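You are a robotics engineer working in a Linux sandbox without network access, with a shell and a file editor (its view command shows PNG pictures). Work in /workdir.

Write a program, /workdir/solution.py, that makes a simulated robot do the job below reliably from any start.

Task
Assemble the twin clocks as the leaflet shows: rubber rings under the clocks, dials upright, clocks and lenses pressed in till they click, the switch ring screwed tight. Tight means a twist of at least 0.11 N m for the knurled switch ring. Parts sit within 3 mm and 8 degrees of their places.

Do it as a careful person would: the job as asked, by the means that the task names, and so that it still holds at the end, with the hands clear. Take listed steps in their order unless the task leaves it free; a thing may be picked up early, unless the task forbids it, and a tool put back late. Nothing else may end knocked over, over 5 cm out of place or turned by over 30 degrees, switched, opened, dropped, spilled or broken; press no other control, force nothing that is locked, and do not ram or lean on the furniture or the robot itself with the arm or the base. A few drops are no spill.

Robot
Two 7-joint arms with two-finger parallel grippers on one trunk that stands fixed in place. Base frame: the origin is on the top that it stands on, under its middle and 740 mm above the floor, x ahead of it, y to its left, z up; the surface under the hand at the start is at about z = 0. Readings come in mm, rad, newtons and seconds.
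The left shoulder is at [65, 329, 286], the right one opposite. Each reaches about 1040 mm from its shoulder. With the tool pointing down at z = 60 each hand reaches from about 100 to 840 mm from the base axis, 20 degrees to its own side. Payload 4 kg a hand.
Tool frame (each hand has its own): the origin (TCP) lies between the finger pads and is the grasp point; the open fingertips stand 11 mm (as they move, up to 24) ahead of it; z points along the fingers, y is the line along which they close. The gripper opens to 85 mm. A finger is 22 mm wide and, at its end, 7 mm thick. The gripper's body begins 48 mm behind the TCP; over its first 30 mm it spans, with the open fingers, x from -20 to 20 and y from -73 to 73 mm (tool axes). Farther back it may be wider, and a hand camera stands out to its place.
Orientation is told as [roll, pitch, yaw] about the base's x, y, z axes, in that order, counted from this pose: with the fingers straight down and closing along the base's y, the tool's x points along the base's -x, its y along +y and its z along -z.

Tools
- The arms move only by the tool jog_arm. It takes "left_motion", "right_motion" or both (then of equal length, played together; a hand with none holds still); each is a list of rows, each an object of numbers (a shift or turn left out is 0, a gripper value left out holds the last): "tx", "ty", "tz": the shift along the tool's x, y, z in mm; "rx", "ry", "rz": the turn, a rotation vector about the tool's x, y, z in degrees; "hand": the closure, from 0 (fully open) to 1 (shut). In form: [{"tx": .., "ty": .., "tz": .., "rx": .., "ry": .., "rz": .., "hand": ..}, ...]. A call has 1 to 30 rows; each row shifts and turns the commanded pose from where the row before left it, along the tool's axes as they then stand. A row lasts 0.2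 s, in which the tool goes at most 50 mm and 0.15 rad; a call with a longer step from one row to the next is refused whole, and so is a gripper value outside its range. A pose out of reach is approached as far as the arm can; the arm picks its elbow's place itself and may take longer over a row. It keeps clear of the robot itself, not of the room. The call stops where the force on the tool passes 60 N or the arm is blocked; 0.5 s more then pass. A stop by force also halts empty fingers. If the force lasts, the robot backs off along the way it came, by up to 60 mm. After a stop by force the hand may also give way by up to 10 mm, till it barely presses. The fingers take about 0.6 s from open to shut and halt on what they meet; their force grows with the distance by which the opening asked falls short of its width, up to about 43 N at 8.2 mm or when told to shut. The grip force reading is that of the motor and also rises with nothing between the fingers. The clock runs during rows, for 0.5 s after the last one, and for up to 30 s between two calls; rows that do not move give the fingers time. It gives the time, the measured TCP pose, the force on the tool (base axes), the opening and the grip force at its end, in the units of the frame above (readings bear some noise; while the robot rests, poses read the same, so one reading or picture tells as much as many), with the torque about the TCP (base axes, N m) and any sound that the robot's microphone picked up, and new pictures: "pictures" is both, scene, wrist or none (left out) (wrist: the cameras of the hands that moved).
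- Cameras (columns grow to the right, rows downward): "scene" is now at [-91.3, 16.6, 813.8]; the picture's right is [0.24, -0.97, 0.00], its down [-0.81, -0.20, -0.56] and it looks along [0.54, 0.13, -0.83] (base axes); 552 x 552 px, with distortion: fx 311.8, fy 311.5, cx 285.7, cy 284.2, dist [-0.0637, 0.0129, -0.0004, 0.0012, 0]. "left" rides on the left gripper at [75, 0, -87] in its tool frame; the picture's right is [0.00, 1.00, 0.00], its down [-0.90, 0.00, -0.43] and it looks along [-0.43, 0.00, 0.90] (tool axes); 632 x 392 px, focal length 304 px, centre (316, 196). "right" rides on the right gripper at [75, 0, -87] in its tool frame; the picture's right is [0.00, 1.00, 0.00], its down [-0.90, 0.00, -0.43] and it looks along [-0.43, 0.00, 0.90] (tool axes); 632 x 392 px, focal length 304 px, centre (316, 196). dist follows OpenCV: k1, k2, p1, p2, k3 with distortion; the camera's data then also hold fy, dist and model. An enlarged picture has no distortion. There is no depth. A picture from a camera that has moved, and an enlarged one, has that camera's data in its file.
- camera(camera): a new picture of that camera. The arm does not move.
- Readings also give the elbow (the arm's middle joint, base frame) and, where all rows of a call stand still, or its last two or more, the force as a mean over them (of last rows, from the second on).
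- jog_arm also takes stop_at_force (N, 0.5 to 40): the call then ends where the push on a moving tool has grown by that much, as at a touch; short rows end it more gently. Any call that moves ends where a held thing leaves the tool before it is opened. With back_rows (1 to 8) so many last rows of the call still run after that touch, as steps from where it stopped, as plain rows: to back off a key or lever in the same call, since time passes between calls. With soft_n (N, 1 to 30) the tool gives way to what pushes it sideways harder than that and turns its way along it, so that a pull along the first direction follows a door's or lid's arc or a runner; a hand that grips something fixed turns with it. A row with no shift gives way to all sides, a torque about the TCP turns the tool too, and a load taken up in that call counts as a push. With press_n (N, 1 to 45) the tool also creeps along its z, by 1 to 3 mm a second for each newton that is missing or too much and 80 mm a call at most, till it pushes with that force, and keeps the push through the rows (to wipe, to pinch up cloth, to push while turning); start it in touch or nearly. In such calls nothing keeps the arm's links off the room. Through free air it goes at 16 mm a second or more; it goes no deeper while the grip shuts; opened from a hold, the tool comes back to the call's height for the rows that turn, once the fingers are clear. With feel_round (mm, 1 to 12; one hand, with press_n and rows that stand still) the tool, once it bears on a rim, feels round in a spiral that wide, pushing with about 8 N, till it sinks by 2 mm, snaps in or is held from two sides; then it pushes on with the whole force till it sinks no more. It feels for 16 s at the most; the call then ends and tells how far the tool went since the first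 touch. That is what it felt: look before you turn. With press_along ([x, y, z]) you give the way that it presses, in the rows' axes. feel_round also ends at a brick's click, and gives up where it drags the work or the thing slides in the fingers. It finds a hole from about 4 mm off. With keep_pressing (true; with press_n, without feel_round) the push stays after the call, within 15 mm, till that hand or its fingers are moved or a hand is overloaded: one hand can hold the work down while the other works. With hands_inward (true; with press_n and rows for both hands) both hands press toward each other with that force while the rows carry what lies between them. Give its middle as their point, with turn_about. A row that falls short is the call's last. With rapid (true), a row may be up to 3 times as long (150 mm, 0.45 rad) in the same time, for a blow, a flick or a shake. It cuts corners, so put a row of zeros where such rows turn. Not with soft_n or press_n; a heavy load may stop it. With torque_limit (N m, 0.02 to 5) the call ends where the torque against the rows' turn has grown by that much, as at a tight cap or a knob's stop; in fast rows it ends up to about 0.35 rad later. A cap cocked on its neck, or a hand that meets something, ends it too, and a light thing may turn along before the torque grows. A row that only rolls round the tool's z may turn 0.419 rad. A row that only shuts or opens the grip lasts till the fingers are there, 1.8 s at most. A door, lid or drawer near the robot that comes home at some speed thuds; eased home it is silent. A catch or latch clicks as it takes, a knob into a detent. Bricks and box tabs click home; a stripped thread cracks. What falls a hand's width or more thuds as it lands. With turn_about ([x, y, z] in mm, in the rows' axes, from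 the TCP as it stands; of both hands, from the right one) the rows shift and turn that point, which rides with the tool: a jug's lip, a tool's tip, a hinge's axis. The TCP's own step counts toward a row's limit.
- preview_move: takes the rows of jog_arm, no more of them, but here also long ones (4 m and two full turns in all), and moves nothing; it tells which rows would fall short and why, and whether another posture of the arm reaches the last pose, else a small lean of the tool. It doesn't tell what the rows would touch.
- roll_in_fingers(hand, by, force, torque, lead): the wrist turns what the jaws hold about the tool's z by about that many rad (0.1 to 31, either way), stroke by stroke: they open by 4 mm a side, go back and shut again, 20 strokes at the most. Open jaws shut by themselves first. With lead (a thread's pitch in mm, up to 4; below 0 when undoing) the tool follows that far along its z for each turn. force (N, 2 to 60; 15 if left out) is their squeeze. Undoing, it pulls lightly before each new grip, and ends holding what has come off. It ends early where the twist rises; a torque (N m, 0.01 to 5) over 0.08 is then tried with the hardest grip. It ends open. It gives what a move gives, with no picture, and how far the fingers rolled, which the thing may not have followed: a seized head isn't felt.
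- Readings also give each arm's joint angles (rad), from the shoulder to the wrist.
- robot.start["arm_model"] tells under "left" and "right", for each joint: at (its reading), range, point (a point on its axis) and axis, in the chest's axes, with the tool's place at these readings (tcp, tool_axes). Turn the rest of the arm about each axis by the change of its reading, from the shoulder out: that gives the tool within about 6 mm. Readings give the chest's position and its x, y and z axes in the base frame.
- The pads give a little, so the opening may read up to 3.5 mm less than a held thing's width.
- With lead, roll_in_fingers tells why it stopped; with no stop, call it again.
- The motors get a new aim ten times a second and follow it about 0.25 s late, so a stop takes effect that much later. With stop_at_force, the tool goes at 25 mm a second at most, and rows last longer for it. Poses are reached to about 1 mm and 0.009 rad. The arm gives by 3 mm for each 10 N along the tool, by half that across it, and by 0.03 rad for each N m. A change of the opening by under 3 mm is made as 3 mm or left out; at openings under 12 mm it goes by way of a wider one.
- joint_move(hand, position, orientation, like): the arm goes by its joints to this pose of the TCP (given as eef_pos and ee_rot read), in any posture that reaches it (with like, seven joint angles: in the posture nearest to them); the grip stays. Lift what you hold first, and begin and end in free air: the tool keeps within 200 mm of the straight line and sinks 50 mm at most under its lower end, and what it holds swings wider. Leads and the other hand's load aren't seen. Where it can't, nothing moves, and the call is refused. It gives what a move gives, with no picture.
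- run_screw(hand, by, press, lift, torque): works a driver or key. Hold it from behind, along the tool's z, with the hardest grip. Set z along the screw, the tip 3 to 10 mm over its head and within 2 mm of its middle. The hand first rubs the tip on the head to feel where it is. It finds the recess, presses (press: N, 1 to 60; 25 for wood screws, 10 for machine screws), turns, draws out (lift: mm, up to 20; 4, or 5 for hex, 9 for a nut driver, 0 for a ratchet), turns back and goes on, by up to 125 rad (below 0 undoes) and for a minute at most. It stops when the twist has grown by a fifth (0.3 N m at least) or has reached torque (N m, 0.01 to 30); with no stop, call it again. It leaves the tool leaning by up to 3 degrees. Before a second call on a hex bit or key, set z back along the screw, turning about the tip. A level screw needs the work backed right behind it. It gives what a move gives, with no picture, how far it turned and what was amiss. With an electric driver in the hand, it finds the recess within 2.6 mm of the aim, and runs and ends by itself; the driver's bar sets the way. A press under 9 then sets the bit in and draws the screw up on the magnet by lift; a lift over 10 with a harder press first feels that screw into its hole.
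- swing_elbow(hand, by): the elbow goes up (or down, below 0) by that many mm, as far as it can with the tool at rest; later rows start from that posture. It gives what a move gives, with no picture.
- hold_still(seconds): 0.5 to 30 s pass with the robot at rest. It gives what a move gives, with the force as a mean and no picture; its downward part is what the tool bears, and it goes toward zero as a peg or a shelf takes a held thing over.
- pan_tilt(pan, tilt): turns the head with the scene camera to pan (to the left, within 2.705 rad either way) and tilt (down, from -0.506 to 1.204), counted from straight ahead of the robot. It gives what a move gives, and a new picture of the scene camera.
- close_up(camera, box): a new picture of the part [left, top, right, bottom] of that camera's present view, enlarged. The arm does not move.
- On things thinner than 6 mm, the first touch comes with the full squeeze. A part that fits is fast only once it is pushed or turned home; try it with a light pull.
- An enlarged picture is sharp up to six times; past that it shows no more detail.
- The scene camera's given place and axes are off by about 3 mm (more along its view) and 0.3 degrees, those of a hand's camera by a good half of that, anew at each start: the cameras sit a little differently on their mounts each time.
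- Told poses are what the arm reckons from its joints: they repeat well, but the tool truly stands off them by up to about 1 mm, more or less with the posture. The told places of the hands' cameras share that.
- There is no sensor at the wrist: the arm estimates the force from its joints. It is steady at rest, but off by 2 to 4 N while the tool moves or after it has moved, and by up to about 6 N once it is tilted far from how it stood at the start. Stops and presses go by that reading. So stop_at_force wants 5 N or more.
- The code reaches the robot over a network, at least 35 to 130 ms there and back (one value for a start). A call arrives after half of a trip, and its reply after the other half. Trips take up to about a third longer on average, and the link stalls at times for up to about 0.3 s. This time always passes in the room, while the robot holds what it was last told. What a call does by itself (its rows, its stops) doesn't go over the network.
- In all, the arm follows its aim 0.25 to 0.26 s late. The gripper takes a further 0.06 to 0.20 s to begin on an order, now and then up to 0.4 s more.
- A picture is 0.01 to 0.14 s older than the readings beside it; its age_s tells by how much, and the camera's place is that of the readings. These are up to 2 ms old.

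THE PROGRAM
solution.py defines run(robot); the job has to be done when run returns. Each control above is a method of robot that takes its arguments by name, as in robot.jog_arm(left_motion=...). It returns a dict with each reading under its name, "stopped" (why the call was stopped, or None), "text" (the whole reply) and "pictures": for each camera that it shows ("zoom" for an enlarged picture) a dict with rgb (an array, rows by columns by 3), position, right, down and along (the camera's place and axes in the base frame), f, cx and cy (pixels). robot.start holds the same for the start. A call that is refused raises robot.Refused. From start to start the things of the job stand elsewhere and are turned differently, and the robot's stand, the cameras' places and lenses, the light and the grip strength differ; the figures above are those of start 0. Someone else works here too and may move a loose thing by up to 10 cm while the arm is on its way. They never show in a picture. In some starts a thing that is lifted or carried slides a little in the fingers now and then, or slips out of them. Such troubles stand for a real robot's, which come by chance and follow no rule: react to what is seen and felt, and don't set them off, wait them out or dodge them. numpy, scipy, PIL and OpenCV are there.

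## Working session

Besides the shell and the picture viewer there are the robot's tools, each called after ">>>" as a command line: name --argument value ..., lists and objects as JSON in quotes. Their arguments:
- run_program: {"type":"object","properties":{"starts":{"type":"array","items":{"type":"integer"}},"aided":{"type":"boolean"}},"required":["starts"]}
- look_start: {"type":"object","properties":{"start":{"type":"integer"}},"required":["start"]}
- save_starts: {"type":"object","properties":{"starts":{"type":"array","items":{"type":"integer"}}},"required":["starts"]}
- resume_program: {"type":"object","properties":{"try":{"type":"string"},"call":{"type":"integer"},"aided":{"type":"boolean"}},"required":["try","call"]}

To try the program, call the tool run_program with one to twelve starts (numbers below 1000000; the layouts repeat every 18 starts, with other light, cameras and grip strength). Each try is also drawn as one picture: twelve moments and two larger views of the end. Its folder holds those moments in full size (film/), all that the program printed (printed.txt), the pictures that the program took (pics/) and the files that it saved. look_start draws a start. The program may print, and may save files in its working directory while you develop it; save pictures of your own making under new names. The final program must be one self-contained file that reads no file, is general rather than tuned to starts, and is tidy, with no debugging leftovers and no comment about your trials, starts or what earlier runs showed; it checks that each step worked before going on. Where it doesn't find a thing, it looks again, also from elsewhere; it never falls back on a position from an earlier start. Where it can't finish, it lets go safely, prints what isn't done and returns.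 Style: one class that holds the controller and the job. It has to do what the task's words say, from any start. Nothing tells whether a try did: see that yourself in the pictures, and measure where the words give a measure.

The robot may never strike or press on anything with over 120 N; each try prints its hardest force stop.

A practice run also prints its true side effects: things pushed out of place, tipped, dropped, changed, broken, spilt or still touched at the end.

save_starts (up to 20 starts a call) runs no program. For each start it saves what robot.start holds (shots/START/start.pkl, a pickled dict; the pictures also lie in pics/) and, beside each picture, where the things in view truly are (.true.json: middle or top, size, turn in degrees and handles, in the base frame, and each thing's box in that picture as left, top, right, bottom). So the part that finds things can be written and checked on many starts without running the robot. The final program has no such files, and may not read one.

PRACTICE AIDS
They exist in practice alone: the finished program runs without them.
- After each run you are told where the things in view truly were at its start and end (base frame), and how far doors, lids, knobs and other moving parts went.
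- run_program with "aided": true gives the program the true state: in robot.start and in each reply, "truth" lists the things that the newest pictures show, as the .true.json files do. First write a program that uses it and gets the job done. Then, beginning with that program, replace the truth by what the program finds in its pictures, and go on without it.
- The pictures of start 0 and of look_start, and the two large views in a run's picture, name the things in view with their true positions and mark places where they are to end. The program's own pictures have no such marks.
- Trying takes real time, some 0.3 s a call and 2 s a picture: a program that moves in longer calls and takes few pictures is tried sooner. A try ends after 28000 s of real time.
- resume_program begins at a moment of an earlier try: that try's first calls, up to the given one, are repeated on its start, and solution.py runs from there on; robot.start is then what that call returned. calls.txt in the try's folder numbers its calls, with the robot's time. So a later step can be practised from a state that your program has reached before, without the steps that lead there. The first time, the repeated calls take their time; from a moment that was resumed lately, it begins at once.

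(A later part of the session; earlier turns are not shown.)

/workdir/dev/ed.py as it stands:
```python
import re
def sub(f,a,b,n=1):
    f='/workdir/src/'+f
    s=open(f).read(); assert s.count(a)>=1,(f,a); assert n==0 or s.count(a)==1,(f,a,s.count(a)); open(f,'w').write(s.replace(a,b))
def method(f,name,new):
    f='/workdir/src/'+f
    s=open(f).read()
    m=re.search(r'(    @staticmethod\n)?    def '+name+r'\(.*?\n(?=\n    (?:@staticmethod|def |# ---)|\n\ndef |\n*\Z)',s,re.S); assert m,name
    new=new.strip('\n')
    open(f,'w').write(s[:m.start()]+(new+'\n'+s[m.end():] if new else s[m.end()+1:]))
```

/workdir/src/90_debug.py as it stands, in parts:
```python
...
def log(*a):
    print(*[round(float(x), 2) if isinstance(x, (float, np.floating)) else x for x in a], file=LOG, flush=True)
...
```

>>> run_program --starts '[1,4,5,8,9,10]' --aided true

```text
start 1: the program ran to its end; ended at 488 s after 365 calls; force stops 0; side effects: none; picture: runs/022_start1/film.png
truly, at the start (base frame, mm): clock housing middle [319.0, 50.0, 59.0], turned -90.0 degrees; rubber mounting ring middle [317.0, 300.0, 24.0], turned -7.0 degrees; rubber mounting ring middle [405.0, 210.0, 24.0], turned 53.0 degrees; green lamp lens middle [261.0, 240.0, 30.0], turned -90.0 degrees; orange lamp lens middle [330.0, 212.0, 30.0], turned 90.0 degrees; blue lamp lens middle [175.0, 286.0, 12.0], turned -112.0 degrees; black speedometer middle [371.0, -194.0, 42.0], turned 28.0 degrees; white rev counter middle [366.0, -95.0, 42.0], turned -115.0 degrees; knurled switch ring middle [266.0, -130.0, 23.0], turned -90.0 degrees; clock parts board middle [321.0, 50.0, 13.0], turned -90.0 degrees; clocks leaflet middle [592.0, 95.0, 133.0], turned -91.0 degrees
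truly, at the end (base frame, mm): clock housing middle [319.0, 50.0, 59.0], turned -90.0 degrees; rubber mounting ring middle [369.0, 100.0, 100.0], turned -5.0 degrees; rubber mounting ring middle [369.0, 0.0, 100.0], turned 52.0 degrees; green lamp lens middle [303.0, 86.0, 79.0], turned -90.0 degrees; orange lamp lens middle [303.0, 50.0, 79.0], turned 89.0 degrees; blue lamp lens middle [303.0, 14.0, 79.0], turned -111.0 degrees; black speedometer middle [369.0, 100.0, 95.0], turned -90.0 degrees; white rev counter middle [369.0, 0.0, 95.0], turned -91.0 degrees; knurled switch ring middle [252.0, 50.0, 91.0], turned -87.0 degrees; yellow duster middle [359.0, -493.0, 22.0], its own corners [[418.0, -470.0, 5.0], [465.0, -534.0, 17.0], [309.0, -435.0, 43.0], [354.0, -403.0, 1.0]], 20% lying open; water tub middle [516.0, 550.0, 28.0], turned -90.0 degrees
The twin clocks are assembled.

start 4: the program ran to its end; ended at 460 s after 325 calls; force stops 0; side effects: none; picture: runs/022_start4/film.png
truly, at the start (base frame, mm): clock housing middle [319.0, 0.0, 59.0], turned -90.0 degrees; rubber mounting ring middle [399.0, 237.0, 24.0], turned 86.0 degrees; rubber mounting ring middle [361.0, 143.0, 24.0], turned -90.0 degrees; green lamp lens middle [300.0, 169.0, 30.0], turned -172.0 degrees; orange lamp lens middle [216.0, 192.0, 30.0], turned 150.0 degrees; blue lamp lens middle [261.0, 235.0, 30.0], turned -90.0 degrees; black speedometer middle [343.0, -250.0, 42.0], turned 154.0 degrees; white rev counter middle [366.0, -145.0, 42.0], turned -115.0 degrees; knurled switch ring middle [266.0, -180.0, 23.0], turned -90.0 degrees; clocks leaflet middle [564.0, -71.0, 133.0], turned -86.0 degrees; clock parts board middle [321.0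, 0.0, 13.0], turned -90.0 degrees
truly, at the end (base frame, mm): clock housing middle [319.0, 0.0, 59.0], turned -90.0 degrees; rubber mounting ring middle [369.0, -50.0, 100.0], turned 83.0 degrees; rubber mounting ring middle [369.0, 51.0, 100.0], turned -89.0 degrees; green lamp lens middle [303.0, 36.0, 79.0], turned -172.0 degrees; orange lamp lens middle [303.0, 0.0, 79.0], turned 150.0 degrees; blue lamp lens middle [303.0, -36.0, 79.0], turned -90.0 degrees; black speedometer middle [369.0, 50.0, 95.0], turned -90.0 degrees; white rev counter middle [369.0, -50.0, 95.0], turned -90.0 degrees; knurled switch ring middle [252.0, 0.0, 91.0], turned -99.0 degrees; yellow duster middle [359.0, -543.0, 22.0], its own corners [[418.0, -520.0, 5.0], [465.0, -584.0, 17.0], [309.0, -485.0, 43.0], [354.0, -453.0, 1.0]], 20% lying open; water tub middle [516.0, 500.0, 28.0], turned -90.0 degrees
The twin clocks are assembled.

start 5: the program ran to its end; ended at 596 s after 409 calls; force stops 0; side effects: none; picture: runs/022_start5/film.png
truly, at the start (base frame, mm): clock housing middle [319.0, 50.0, 59.0], turned -90.0 degrees; rubber mounting ring middle [381.0, 292.0, 24.0], turned -78.0 degrees; rubber mounting ring middle [361.0, 193.0, 24.0], turned -90.0 degrees; green lamp lens middle [216.0, 229.0, 30.0], turned 87.0 degrees; orange lamp lens middle [289.0, 195.0, 30.0], turned -173.0 degrees; blue lamp lens middle [261.0, 285.0, 30.0], turned -90.0 degrees; black speedometer middle [348.0, -189.0, 42.0], turned -102.0 degrees; white rev counter middle [428.0, -112.0, 42.0], turned -13.0 degrees; knurled switch ring middle [266.0, -130.0, 23.0], turned -90.0 degrees; clocks leaflet middle [589.0, 55.0, 133.0], turned -93.0 degrees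; clock parts board middle [321.0, 50.0, 13.0], turned -90.0 degrees
truly, at the end (base frame, mm): clock housing middle [319.0, 50.0, 59.0], turned -90.0 degrees; rubber mounting ring middle [369.0, 101.0, 100.0], turned -79.0 degrees; rubber mounting ring middle [369.0, 1.0, 100.0], turned -148.0 degrees; green lamp lens middle [303.0, 86.0, 79.0], turned 86.0 degrees; orange lamp lens middle [303.0, 50.0, 79.0], turned -173.0 degrees; blue lamp lens middle [303.0, 14.0, 79.0], turned -91.0 degrees; black speedometer middle [369.0, 100.0, 95.0], turned -90.0 degrees; white rev counter middle [369.0, 0.0, 95.0], turned -90.0 degrees; knurled switch ring middle [252.0, 50.0, 91.0], turned -96.0 degrees; yellow duster middle [359.0, -493.0, 22.0], its own corners [[418.0, -470.0, 5.0], [465.0, -534.0, 17.0], [309.0, -435.0, 43.0], [354.0, -403.0, 1.0]], 20% lying open; water tub middle [516.0, 550.0, 28.0], turned -90.0 degrees
The twin clocks are assembled.

start 8: the program ran to its end; ended at 702 s after 565 calls; force stops 0; side effects: none; picture: runs/022_start8/film.png
truly, at the start (base frame, mm): clock housing middle [267.0, 62.0, 59.0], turned -85.0 degrees; rubber mounting ring middle [255.0, 310.0, 24.0], turned -40.0 degrees; rubber mounting ring middle [370.0, 245.0, 21.0], turned 9.0 degrees; green lamp lens middle [261.0, 226.0, 30.0], turned 154.0 degrees; orange lamp lens middle [135.0, 194.0, 12.0], turned -130.0 degrees; blue lamp lens middle [149.0, 258.0, 30.0], turned -58.0 degrees; black speedometer middle [306.0, -187.0, 42.0], turned 23.0 degrees; white rev counter middle [326.0, -79.0, 42.0], turned -110.0 degrees; knurled switch ring middle [229.0, -122.0, 23.0], turned -85.0 degrees; clocks leaflet middle [537.0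, 73.0, 133.0], turned -85.0 degrees; clock parts board middle [269.0, 62.0, 13.0], turned -85.0 degrees
truly, at the end (base frame, mm): clock housing middle [267.0, 62.0, 59.0], turned -85.0 degrees; rubber mounting ring middle [313.0, 116.0, 100.0], turned -42.0 degrees; rubber mounting ring middle [321.0, 16.0, 100.0], turned -3.0 degrees; green lamp lens middle [248.0, 97.0, 79.0], turned 154.0 degrees; orange lamp lens middle [251.0, 61.0, 79.0], turned -130.0 degrees; blue lamp lens middle [254.0, 25.0, 79.0], turned -58.0 degrees; black speedometer middle [313.0, 116.0, 95.0], turned -85.0 degrees; white rev counter middle [321.0, 16.0, 95.0], turned -86.0 degrees; knurled switch ring middle [200.0, 57.0, 91.0], turned -85.0 degrees; yellow duster middle [309.0, -443.0, 22.0], its own corners [[368.0, -420.0, 5.0], [415.0, -484.0, 17.0], [259.0, -385.0, 43.0], [304.0, -353.0, 1.0]], 20% lying open; water tub middle [466.0, 600.0, 28.0], turned -90.0 degrees
The twin clocks are assembled.

start 9: the program ran to its end; ended at 705 s after 495 calls; force stops 0; side effects: none; picture: runs/022_start9/film.png
truly, at the start (base frame, mm): clock housing middle [269.0, 150.0, 59.0], turned -90.0 degrees; rubber mounting ring middle [311.0, 385.0, 24.0], turned -90.0 degrees; rubber mounting ring middle [311.0, 293.0, 24.0], turned -90.0 degrees; green lamp lens middle [185.0, 342.0, 30.0], turned -169.0 degrees; orange lamp lens middle [211.0, 295.0, 30.0], turned -90.0 degrees; blue lamp lens middle [211.0, 385.0, 30.0], turned -90.0 degrees; black speedometer middle [316.0, -75.0, 42.0], turned -70.0 degrees; white rev counter middle [409.0, 10.0, 31.0], turned -180.0 degrees; knurled switch ring middle [216.0, -30.0, 23.0], turned -90.0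 degrees; water tub middle [466.0, 650.0, 28.0], turned -90.0 degrees; clocks leaflet middle [549.0, 163.0, 133.0], turned -96.0 degrees; clock parts board middle [271.0, 150.0, 13.0], turned -90.0 degrees
truly, at the end (base frame, mm): clock housing middle [268.0, 150.0, 59.0], turned -89.0 degrees; rubber mounting ring middle [319.0, 101.0, 100.0], turned -87.0 degrees; rubber mounting ring middle [317.0, 201.0, 100.0], turned -87.0 degrees; green lamp lens middle [252.0, 186.0, 79.0], turned -170.0 degrees; orange lamp lens middle [252.0, 150.0, 79.0], turned -91.0 degrees; blue lamp lens middle [253.0, 114.0, 79.0], turned -62.0 degrees; black speedometer middle [318.0, 201.0, 95.0], turned -89.0 degrees; white rev counter middle [319.0, 101.0, 95.0], turned -89.0 degrees; knurled switch ring middle [201.0, 149.0, 91.0], turned -60.0 degrees; water tub middle [466.0, 650.0, 28.0], turned -90.0 degrees; yellow duster middle [309.0, -393.0, 22.0], its own corners [[368.0, -370.0, 5.0], [415.0, -434.0, 17.0], [259.0, -335.0, 43.0], [304.0, -303.0, 1.0]], 20% lying open; clock parts board middle [271.0, 151.0, 13.0], turned -90.0 degrees
The twin clocks are assembled.

start 10: the program ran to its end; ended at 493 s after 325 calls; force stops 0; side effects: none; picture: runs/022_start10/film.png
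truly, at the start (base frame, mm): clock housing middle [269.0, 0.0, 59.0], turned -90.0 degrees; rubber mounting ring middle [335.0, 246.0, 24.0], turned -84.0 degrees; rubber mounting ring middle [370.0, 154.0, 24.0], turned -42.0 degrees; green lamp lens middle [211.0, 190.0, 30.0], turned -90.0 degrees; orange lamp lens middle [253.0, 185.0, 30.0], turned -151.0 degrees; blue lamp lens middle [139.0, 237.0, 12.0], turned 73.0 degrees; black speedometer middle [316.0, -225.0, 42.0], turned -70.0 degrees; white rev counter middle [316.0, -145.0, 42.0], turned -115.0 degrees; knurled switch ring middle [216.0, -180.0, 23.0], turned -90.0 degrees; clocks leaflet middle [531.0, 28.0, 133.0], turned -92.0 degrees; clock parts board middle [271.0, 0.0, 13.0], turned -90.0 degrees; yellow duster middle [309.0, -543.0, 22.0], its own corners [[368.0, -520.0, 5.0], [415.0, -584.0, 17.0], [259.0, -485.0, 43.0], [304.0, -453.0, 1.0]], 20% lying open; water tub middle [466.0, 500.0, 28.0], turned -90.0 degrees
truly, at the end (base frame, mm): clock housing middle [269.0, 0.0, 59.0], turned -90.0 degrees; rubber mounting ring middle [319.0, 50.0, 100.0], turned -84.0 degrees; rubber mounting ring middle [319.0, -49.0, 100.0], turned -40.0 degrees; green lamp lens middle [253.0, 36.0, 79.0], turned -91.0 degrees; orange lamp lens middle [253.0, 0.0, 79.0], turned -151.0 degrees; blue lamp lens middle [253.0, -36.0, 79.0], turned 73.0 degrees; black speedometer middle [319.0, 50.0, 95.0], turned -90.0 degrees; white rev counter middle [319.0, -50.0, 95.0], turned -90.0 degrees; knurled switch ring middle [202.0, 0.0, 91.0], turned -90.0 degrees; yellow duster middle [309.0, -543.0, 22.0], its own corners [[368.0, -520.0, 5.0], [415.0, -584.0, 17.0], [259.0, -485.0, 43.0], [304.0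, -453.0, 1.0]], 20% lying open; water tub middle [466.0, 500.0, 28.0], turned -90.0 degrees
The twin clocks are assembled.
```

```bash
cd /workdir
cat > dev/sum.sh <<'E'
for d in /workdir/runs/$1*/; do echo "== $(basename $d) obj $(grep -c objection $d/log.txt) jm $(grep -c joint_move $d/calls.txt) exam $(grep -c ^examine $d/log.txt)"; grep -E "^(-----|Setback|set down|rake |track|Traceback)" $d/log.txt | grep -v "^track" | sed -E 's/ arm was stopped on its way: stopped in/:/; s/the commanded.*//' | cut -c1-${2:-110} | awk '/^-----/{printf "[%s %d] ", $2, $NF; next}{printf "\n   %s ", $0}'; echo; done
E
sh dev/sum.sh 022
```

```text
== 022_start1 obj 46 jm 1 exam 9
[green 42] [orange 81] [blue 123] [switch 177] 
   Setback: the switch ring is not home  [switch 310] [rubber 321] [rubber 362] [black 403] [white 445] 
== 022_start10 obj 0 jm 0 exam 9
[green 41] [orange 75] [blue 118] 
   Setback: the fingers met something on their way to the blue lens  [blue 140] [switch 184] [rubber 317] [rubber 356] [black 404] [white 444] 
== 022_start4 obj 0 jm 0 exam 9
[green 38] [orange 74] [blue 112] [switch 151] [rubber 291] [rubber 327] 
   Setback: the part has slipped out of the fingers  [rubber 350] [black 383] [white 422] 
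== 022_start5 obj 8 jm 0 exam 16
[green 41] [orange 78] [blue 119] [switch 161] [rubber 302] [rubber 338] 
   Setback: the right: row 10 (right hand): the held thing left the tool;  [rubber 368] [black 486] [white 538] 
== 022_start8 obj 121 jm 0 exam 14
[green 43] [orange 78] [blue 119] [switch 163] [rubber 296] 
   Setback: the right: row 4 (right hand): the held thing left the tool;  [rubber 325] [rubber 364] 
   set down at [ 223.07 -112.26   18.  ] tool z [ 0.14  0.08 -0.99] axis [0. 0. 1.] [rubber 403] 
   Setback: the left: row 8 (left hand): the held thing left the tool;  [rubber 431] [black 530] [white 623] 
== 022_start9 obj 52 jm 0 exam 14
[green 48] 
   Setback: the green lens is not home  [green 103] [green 142] [orange 155] 
   Setback: the orange lens is not home  [orange 207] [orange 243] [blue 255] 
   set down at [284.57   9.23  18.  ] tool z [-0.09  0.33 -0.94] axis [0. 0. 1.] [blue 295] [switch 333] [rubber 492] [rubber 534] [black 572] [white 613] 
   set down at [284.51 -50.77  18.  ] tool z [ 0.65 -0.38 -0.66] axis [-0.  0.  1.] [white 657] 
```

```bash
cd /workdir && wc -l src/*.py && cat dev/sum.sh && sh dev/sum.sh 022 | head -150
```

```text
    43 src/00_head.py
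    71 src/05_helpers.py
   117 src/06_models.py
    21 src/08_class.py
   250 src/10_motion.py
   106 src/20_camera.py
   128 src/30_vision.py
    43 src/40_bench.py
    99 src/42_setup.py
    56 src/45_survey.py
   130 src/50_parts.py
   115 src/55_search.py
   374 src/60_grasp.py
   270 src/70_job.py
    53 src/90_debug.py
  1876 total
for d in /workdir/runs/$1*/; do echo "== $(basename $d) obj $(grep -c objection $d/log.txt) jm $(grep -c joint_move $d/calls.txt) exam $(grep -c ^examine $d/log.txt)"; grep -E "^(-----|Setback|set down|rake |track|Traceback)" $d/log.txt | grep -v "^track" | sed -E 's/ arm was stopped on its way: stopped in/:/; s/the commanded.*//' | cut -c1-${2:-110} | awk '/^-----/{printf "[%s %d] ", $2, $NF; next}{printf "\n   %s ", $0}'; echo; done
== 022_start1 obj 46 jm 1 exam 9
[green 42] [orange 81] [blue 123] [switch 177] 
   Setback: the switch ring is not home  [switch 310] [rubber 321] [rubber 362] [black 403] [white 445] 
== 022_start10 obj 0 jm 0 exam 9
[green 41] [orange 75] [blue 118] 
   Setback: the fingers met something on their way to the blue lens  [blue 140] [switch 184] [rubber 317] [rubber 356] [black 404] [white 444] 
== 022_start4 obj 0 jm 0 exam 9
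[green 38] [orange 74] [blue 112] [switch 151] [rubber 291] [rubber 327] 
   Setback: the part has slipped out of the fingers  [rubber 350] [black 383] [white 422] 
== 022_start5 obj 8 jm 0 exam 16
[green 41] [orange 78] [blue 119] [switch 161] [rubber 302] [rubber 338] 
   Setback: the right: row 10 (right hand): the held thing left the tool;  [rubber 368] [black 486] [white 538] 
== 022_start8 obj 121 jm 0 exam 14
[green 43] [orange 78] [blue 119] [switch 163] [rubber 296] 
   Setback: the right: row 4 (right hand): the held thing left the tool;  [rubber 325] [rubber 364] 
   set down at [ 223.07 -112.26   18.  ] tool z [ 0.14  0.08 -0.99] axis [0. 0. 1.] [rubber 403] 
   Setback: the left: row 8 (left hand): the held thing left the tool;  [rubber 431] [black 530] [white 623] 
== 022_start9 obj 52 jm 0 exam 14
[green 48] 
   Setback: the green lens is not home  [green 103] [green 142] [orange 155] 
   Setback: the orange lens is not home  [orange 207] [orange 243] [blue 255] 
   set down at [284.57   9.23  18.  ] tool z [-0.09  0.33 -0.94] axis [0. 0. 1.] [blue 295] [switch 333] [rubber 492] [rubber 534] [black 572] [white 613] 
   set down at [284.51 -50.77  18.  ] tool z [ 0.65 -0.38 -0.66] axis [-0.  0.  1.] [white 657] 
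```

```bash
cd /workdir && cat src/00_head.py src/05_helpers.py src/06_models.py src/08_class.py
```

```text
"""Assembles the twin clocks: lamp lenses, switch ring, rubber rings, clocks.

Lengths are in mm and angles in radians. A pose is a position with a rotation
matrix; a part's pose is the middle of its foot with the direction of its axis.
"""
import itertools
from types import SimpleNamespace as Record

import cv2
import numpy as np
from scipy.spatial.transform import Rotation

DEG = np.pi / 180
UP = np.array([0.0, 0.0, 1.0])
HANDS = ("left", "right")
SIDE = {"left": 1, "right": -1}

# The robot.
TOOL_DOWN = np.diag([-1.0, 1.0, -1.0])
FULL_OPENING = 85.3
TIP_REACH = ([0, 17, 34, 51, 68, 85.3], [24.1, 24.4, 23.2, 20.8, 16.7, 10.9])
PAD_HALF_WIDTH = 11.0
PAD_THICKNESS = 7.0
CAMERA_AT = np.array([75.0, 0.0, -87.0])
CAMERA_PITCH = 25.46 * DEG
CAMERA_AXES = np.array([[0, -np.cos(CAMERA_PITCH), -np.sin(CAMERA_PITCH)],
                        [1, 0, 0],
                        [0, -np.sin(CAMERA_PITCH), np.cos(CAMERA_PITCH)]])
CAMERA_FOCAL, CAMERA_SIZE = 304.0, np.array([632, 392])
UPPER_ARM, FOREARM, WRIST_TO_TCP = 421.0, 314.0, 310.0
SHOULDER = {hand: np.array([62.0, 330.0 * side, 286.0]) for hand, side in SIDE.items()}
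COLUMN_RADIUS = 50.0
PARKING = {hand: np.array([350.0, 560.0 * side, 180.0]) for hand, side in SIDE.items()}
OPEN_LANE = 340.0
SHELF_FRONT, SHELF_UNDERSIDE, WALL_BEHIND_BOARD, WRIST_RADIUS = 440.0, 580.0, 410.0, 60.0

# The map of heights that moves are checked against.
MAP_ORIGIN, MAP_CELL, MAP_SHAPE = np.array([-200.0, -800.0]), 2.0, (550, 800)
BENCH_AREA = np.array([[-40.0, -560.0], [640.0, 740.0]])
CLUTTER_HEIGHT, HEADWAY = 70.0, 10.0
BOARD_TOP = 18.0
WOOD = np.array([180.0, 165.0, 139.0])
LEAFLET_LEAN = 27 * DEG


def unit(v):
    return v / np.linalg.norm(v, axis=-1, keepdims=True)


def turn(axis, angle):
    return Rotation.from_rotvec(np.asarray(axis, float) * angle).as_matrix()


def heading(angle):
    return np.array([np.cos(angle), np.sin(angle), 0.0])


def angle_between(a, b):
    return float(np.arccos(np.clip(unit(a) @ unit(b), -1, 1)))


def wrap(angle):
    return (angle + np.pi) % (2 * np.pi) - np.pi


def swing(a, b):
    """The shortest rotation that takes direction a to direction b."""
    axis = np.cross(a, b)
    if np.linalg.norm(axis) < 1e-9:
        axis = np.cross(a, [1.0, 0.0, 0.0] if abs(a[0]) < 0.9 else UP)
    return turn(unit(axis), angle_between(a, b))


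def tip_reach(width):
    return float(np.interp(width, *TIP_REACH))


def circle(x, y, z, radius, count=36):
    angles = np.arange(count) * 2 * np.pi / count
    return np.column_stack([x + radius * np.cos(angles), y + radius * np.sin(angles), np.full(count, float(z))])


def rectangle(x0, x1, y0, y1, z):
    return np.array([[x0, y0, z], [x1, y0, z], [x1, y1, z], [x0, y1, z]], float)


def along_loops(loops, spacing):
    """Evenly spaced points on closed polygons, with their tangents."""
    points, tangents = [], []
    for loop in loops:
        sides = np.roll(loop, -1, 0) - loop
        lengths = np.linalg.norm(sides, axis=1) + 1e-9
        ends = np.cumsum(lengths)
        marks = np.arange(spacing / 2, ends[-1], spacing)
        side = np.searchsorted(ends, marks)
        tangents.append(sides[side] / lengths[side, None])
        points.append(loop[side] + tangents[-1] * (marks - ends[side] + lengths[side])[:, None])
    return np.vstack(points), np.vstack(tangents)


def lattice(xs, ys, zs):
    return np.stack(np.meshgrid(xs, ys, zs, indexing="ij"), -1).reshape(-1, 3)


def ramp(value, zero, one):
    return np.clip((value - zero) / (one - zero), 0, 1)


def sample(image, pixels):
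    """Interpolated values of a picture at pixels (..., 2); zero outside of it."""
    flat = np.asarray(pixels, np.float32).reshape(-1, 1, 2)
    values = np.concatenate([cv2.remap(image, flat[i:i + 30000], None, cv2.INTER_LINEAR)
                             for i in range(0, len(flat), 30000)])
    return values.reshape(pixels.shape[:-1] + image.shape[2:])


def flat_model(loops, **patches):
    """A thing that stands flat: its edges, and for some shades the points that have and that lack them."""
    return Record(edges=along_loops(loops, 3.0), shades=list(patches), patches=[
        (np.vstack([inside, outside]), np.r_[np.full(len(inside), 0.5 / len(inside)),
                                             np.full(len(outside), -0.5 / len(outside))])
        for inside, outside in patches.values()])


def border(*sides):
    return along_loops([rectangle(*sides)], 6.0)[0]


def on_leaflet(points):
    return points[:, :1] * [np.sin(LEAFLET_LEAN), 0, np.cos(LEAFLET_LEAN)] + points[:, 1:2] * [0, 1, 0]


ROBOT_BLOCKS = [circle(*SHOULDER[hand][:2], 390, COLUMN_RADIUS) for hand in HANDS]
ROBOT_BLOCKS += [circle(-20, 0, 800, 50), rectangle(-20, 72, -32, 32, 90)]

# The housing's x runs from the switch to the cups, the board's and the leaflet's away from the robot.
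HOLES = {"green lens": (-16.0, 36.0), "orange lens": (-16.0, 0.0), "blue lens": (-16.0, -36.0)}
CUPS = {"black clock": (50.0, 50.0), "white clock": (50.0, -50.0)}
SWITCH = (-67.0, 0.0)
BAR_TOP, SWITCH_TOP, CUP_LEDGE, CUP_RIM = 77.3, 95.0, 94.0, 100.0
HOUSING_BODY = np.array([[-93, -24, 66], [-2, -86, 66], [72, -86, 66], [72, 86, 66], [-2, 86, 66], [-93, 24, 66]], float)
HOUSING_BLOCKS = ([rectangle(-93, 90, -92, 92, 26), HOUSING_BODY, rectangle(-39, -4, -54, 54, BAR_TOP),
                   circle(*SWITCH, SWITCH_TOP, 13)] + [circle(*cup, CUP_RIM, 35) for cup in CUPS.values()])
BOARD = flat_model([rectangle(-110, 110, -280, 280, BOARD_TOP)],
                   wood=(border(-102, 102, -272, 272, BOARD_TOP), border(-124, 124, -294, 294, BOARD_TOP)))
LENS_HOLDER = rectangle(-75, -45, 120, 260, 26)
LEAFLET = flat_model([on_leaflet(rectangle(0, 297, -210, 210, 0))],
                     grey=(on_leaflet(border(7, 120, -203, 203, 0)), on_leaflet(border(-10, 120, -220, 220, 0))))


def solid(pieces, bore=0.0, marks=()):
    """A round part from convex pieces along its axis, each a shade and a profile of (radius, height)."""
    profile = np.array([corner for _, corners in pieces for corner in corners], float)
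    shape = Record(bore=bore, profile=profile, radius=profile[:, 0].max(), height=profile[-1, 1], rims=[], skins={})
    shape.size = np.hypot(shape.radius, shape.height / 2)
    middle = UP * shape.height / 2
    spacing = min(shape.radius - bore, shape.height) / 5
    for shade, corners in pieces:
        shape.rims.append(np.vstack([circle(0, 0, z, r) for r, z in corners]) - middle)
        section = np.array([(bore, 0, corners[0][1]), *[(r, 0, z) for r, z in corners], (bore, 0, corners[-1][1])])
        for (r, _, z), (outward, _, upward) in zip(*along_loops([section], spacing)):
            if shade and r > 0.3:
                ring = circle(0, 0, z, r, int(np.ceil(2 * np.pi * r / spacing)))
                normals = np.column_stack([ring[:, :2] / r * upward, np.full(len(ring), -outward)])
                shape.skins.setdefault(shade, []).append(np.hstack([ring - middle, normals * spacing ** 2]))
    shape.skins = {shade: np.vstack(rings) for shade, rings in shape.skins.items()}
    shape.corners = np.vstack(shape.rims)
    marks = [(bore, 0), (bore, shape.height)] if bore else marks
    shape.marks = [circle(0, 0, z, r) - middle for r, z in marks]
    shape.area = np.pi * (shape.radius ** 2 - bore ** 2)
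    return shape


LENS_FOOT = [("dark", [(5.0, 0), (5.6, 1.2), (5.6, 10)]), (None, [(9, 10), (9, 13)])]
LENS_DOME = [(8.5, 13), (8.5, 19.4), (5, 23), (0.1, 24)]
CLOCK = solid([("metal", [(23.5, 0), (23.5, 34)]), ("metal", [(27.7, 34), (27.7, 45.5), (27, 47.9)]),
               ("plain", [(24.9, 47.9), (24.9, 48)])], marks=[(2.7, 48)])
SHAPES = {
    **{name: solid(LENS_FOOT + [(name.split()[0], LENS_DOME)]) for name in HOLES},
    "switch ring": solid([(None, [(15.6, 0), (15.6, 9.3)]), ("plain", [(15.2, 9.9), (15.2, 10)])], bore=10.6),
    "rubber ring": solid([("dark", [(28, 0), (29.5, 1), (29.5, 10), (28, 11)])], bore=24.7),
    **{name: CLOCK for name in CUPS},
}

KIND = {name: name.split()[1] if name in HOLES or name in CUPS else name for name in SHAPES}

# What shows a part from afar: a shade, the band of radii that has it, the bands that are bare,
# how high that is, and the score that is worth a closer look.
STEM_SIGN = ("colourless", (0, 7), [(15, 20)], 12, 0.8)
SIGNS = {
    **{name: [(name.split()[0], (0, 6), [(16, 22)], 15, 0.15), STEM_SIGN] for name in HOLES},
    "switch ring": [("taken", (11, 15), [(0, 6), (20, 25)], 8, 0.4)],
    "rubber ring": [("dark", (23, 30), [(0, 12), (37, 42)], 6, 0.5), ("dark", (0, 26), [(36, 42)], 16, 0.4)],
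    **{name: [("taken", (0, 22), [(38, 46)], 36, 0.7)] for name in CUPS},
}

# How a part is held: the width between the pads, their offset from its axis, the band of heights over its foot
# that they bear on, how high the fingertips are while it is fitted, and the force that sets it in.
HOLDS = {
    "lens": Record(width=17.6, offset=0, band=(10, 19), tips=11, force=25),
    "switch ring": Record(width=31, offset=0, band=(1, 9), tips=2, force=8),
    "rubber ring": Record(width=6.7, offset=27, band=(1, 10), tips=6, force=8),
    "clock": Record(width=56, offset=0, band=(34, 45), tips=36, force=28),
}
NEEDLE_AT_REST = 135 * DEG
TIGHTENING_TORQUE, THREAD_PITCH = 0.2, 1.0
RAKE_LENGTH = 60.0

# The leaflet's steps: where each part goes, the height at which its foot enters, and that at which it rests.
SEATS = (
    [Record(label=name, part=name, at=at, mouth=BAR_TOP, foot=67.0) for name, at in HOLES.items()]
    + [Record(label="switch ring", part="switch ring", at=SWITCH, mouth=SWITCH_TOP, foot=86.0)]
    + [Record(label="rubber ring under the " + name, part="rubber ring", at=at, mouth=CUP_RIM, foot=CUP_LEDGE + 0.5)
       for name, at in CUPS.items()]
    + [Record(label=name, part=name, at=at, mouth=CUP_LEDGE + 11.5, foot=71.0) for name, at in CUPS.items()])


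def housing_model(fitted=()):
    """The housing as it looks from above with some of its seats filled."""
    filled = {seat.at: KIND[seat.part] for seat in fitted}
    rims = {hole: [(BAR_TOP, 6.0)] for hole in HOLES.values()}
    rims.update({cup: [(CUP_RIM, 33.8), (CUP_RIM - 1.4, 30.4), (CUP_LEDGE, 24.7)] for cup in CUPS.values()})
    rims[SWITCH] = [(SWITCH_TOP, 9.1)]
    tops = {"lens": [], "switch ring": [(96, 15.3)], "rubber ring": [(CUP_RIM, 33.8), (102, 29.5)],
            "clock": [(118, 27.4), (119, 24.9)]}
    rims.update({at: tops[kind] for at, kind in filled.items()})
    loops = [circle(*at, z, radius) for at in rims for z, radius in rims[at]]
    return flat_model(
        [rectangle(-39, -4, -54, 54, BAR_TOP)] + loops,
        dim=(lattice(np.arange(-32, -6, 4), np.arange(-50, 51, 4), [BAR_TOP]), border(-53, 8, -66, 66, 66)),
        grey=tuple(along_loops([HOUSING_BODY * scale], 4.0)[0] for scale in ([0.85, 0.85, 1], [1.25, 1.25, 0.7])))


class Setback(Exception):
    """A step did not work out; the job looks again and tries anew."""


class ClockAssembler:
    def __init__(self, robot):
        self.robot = robot
        self.state = robot.start
        self.mount = {camera: np.zeros(6) for camera in HANDS + ("scene",)}
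        self.gain = {camera: np.array([0.96, 1.0, 1.08], np.float32) for camera in self.mount}
        self.heights = self.airspace = np.full(MAP_SHAPE, 130, np.float32)
        self.board = self.leaflet = self.housing = self.head_view = None
        self.overview, self.bulky = [], []
        self.grip = None
        self.failed_grasps = []
        self.fitted = []
        self.begun, self.fastened = set(), set()
        self.last_seen = {}
```

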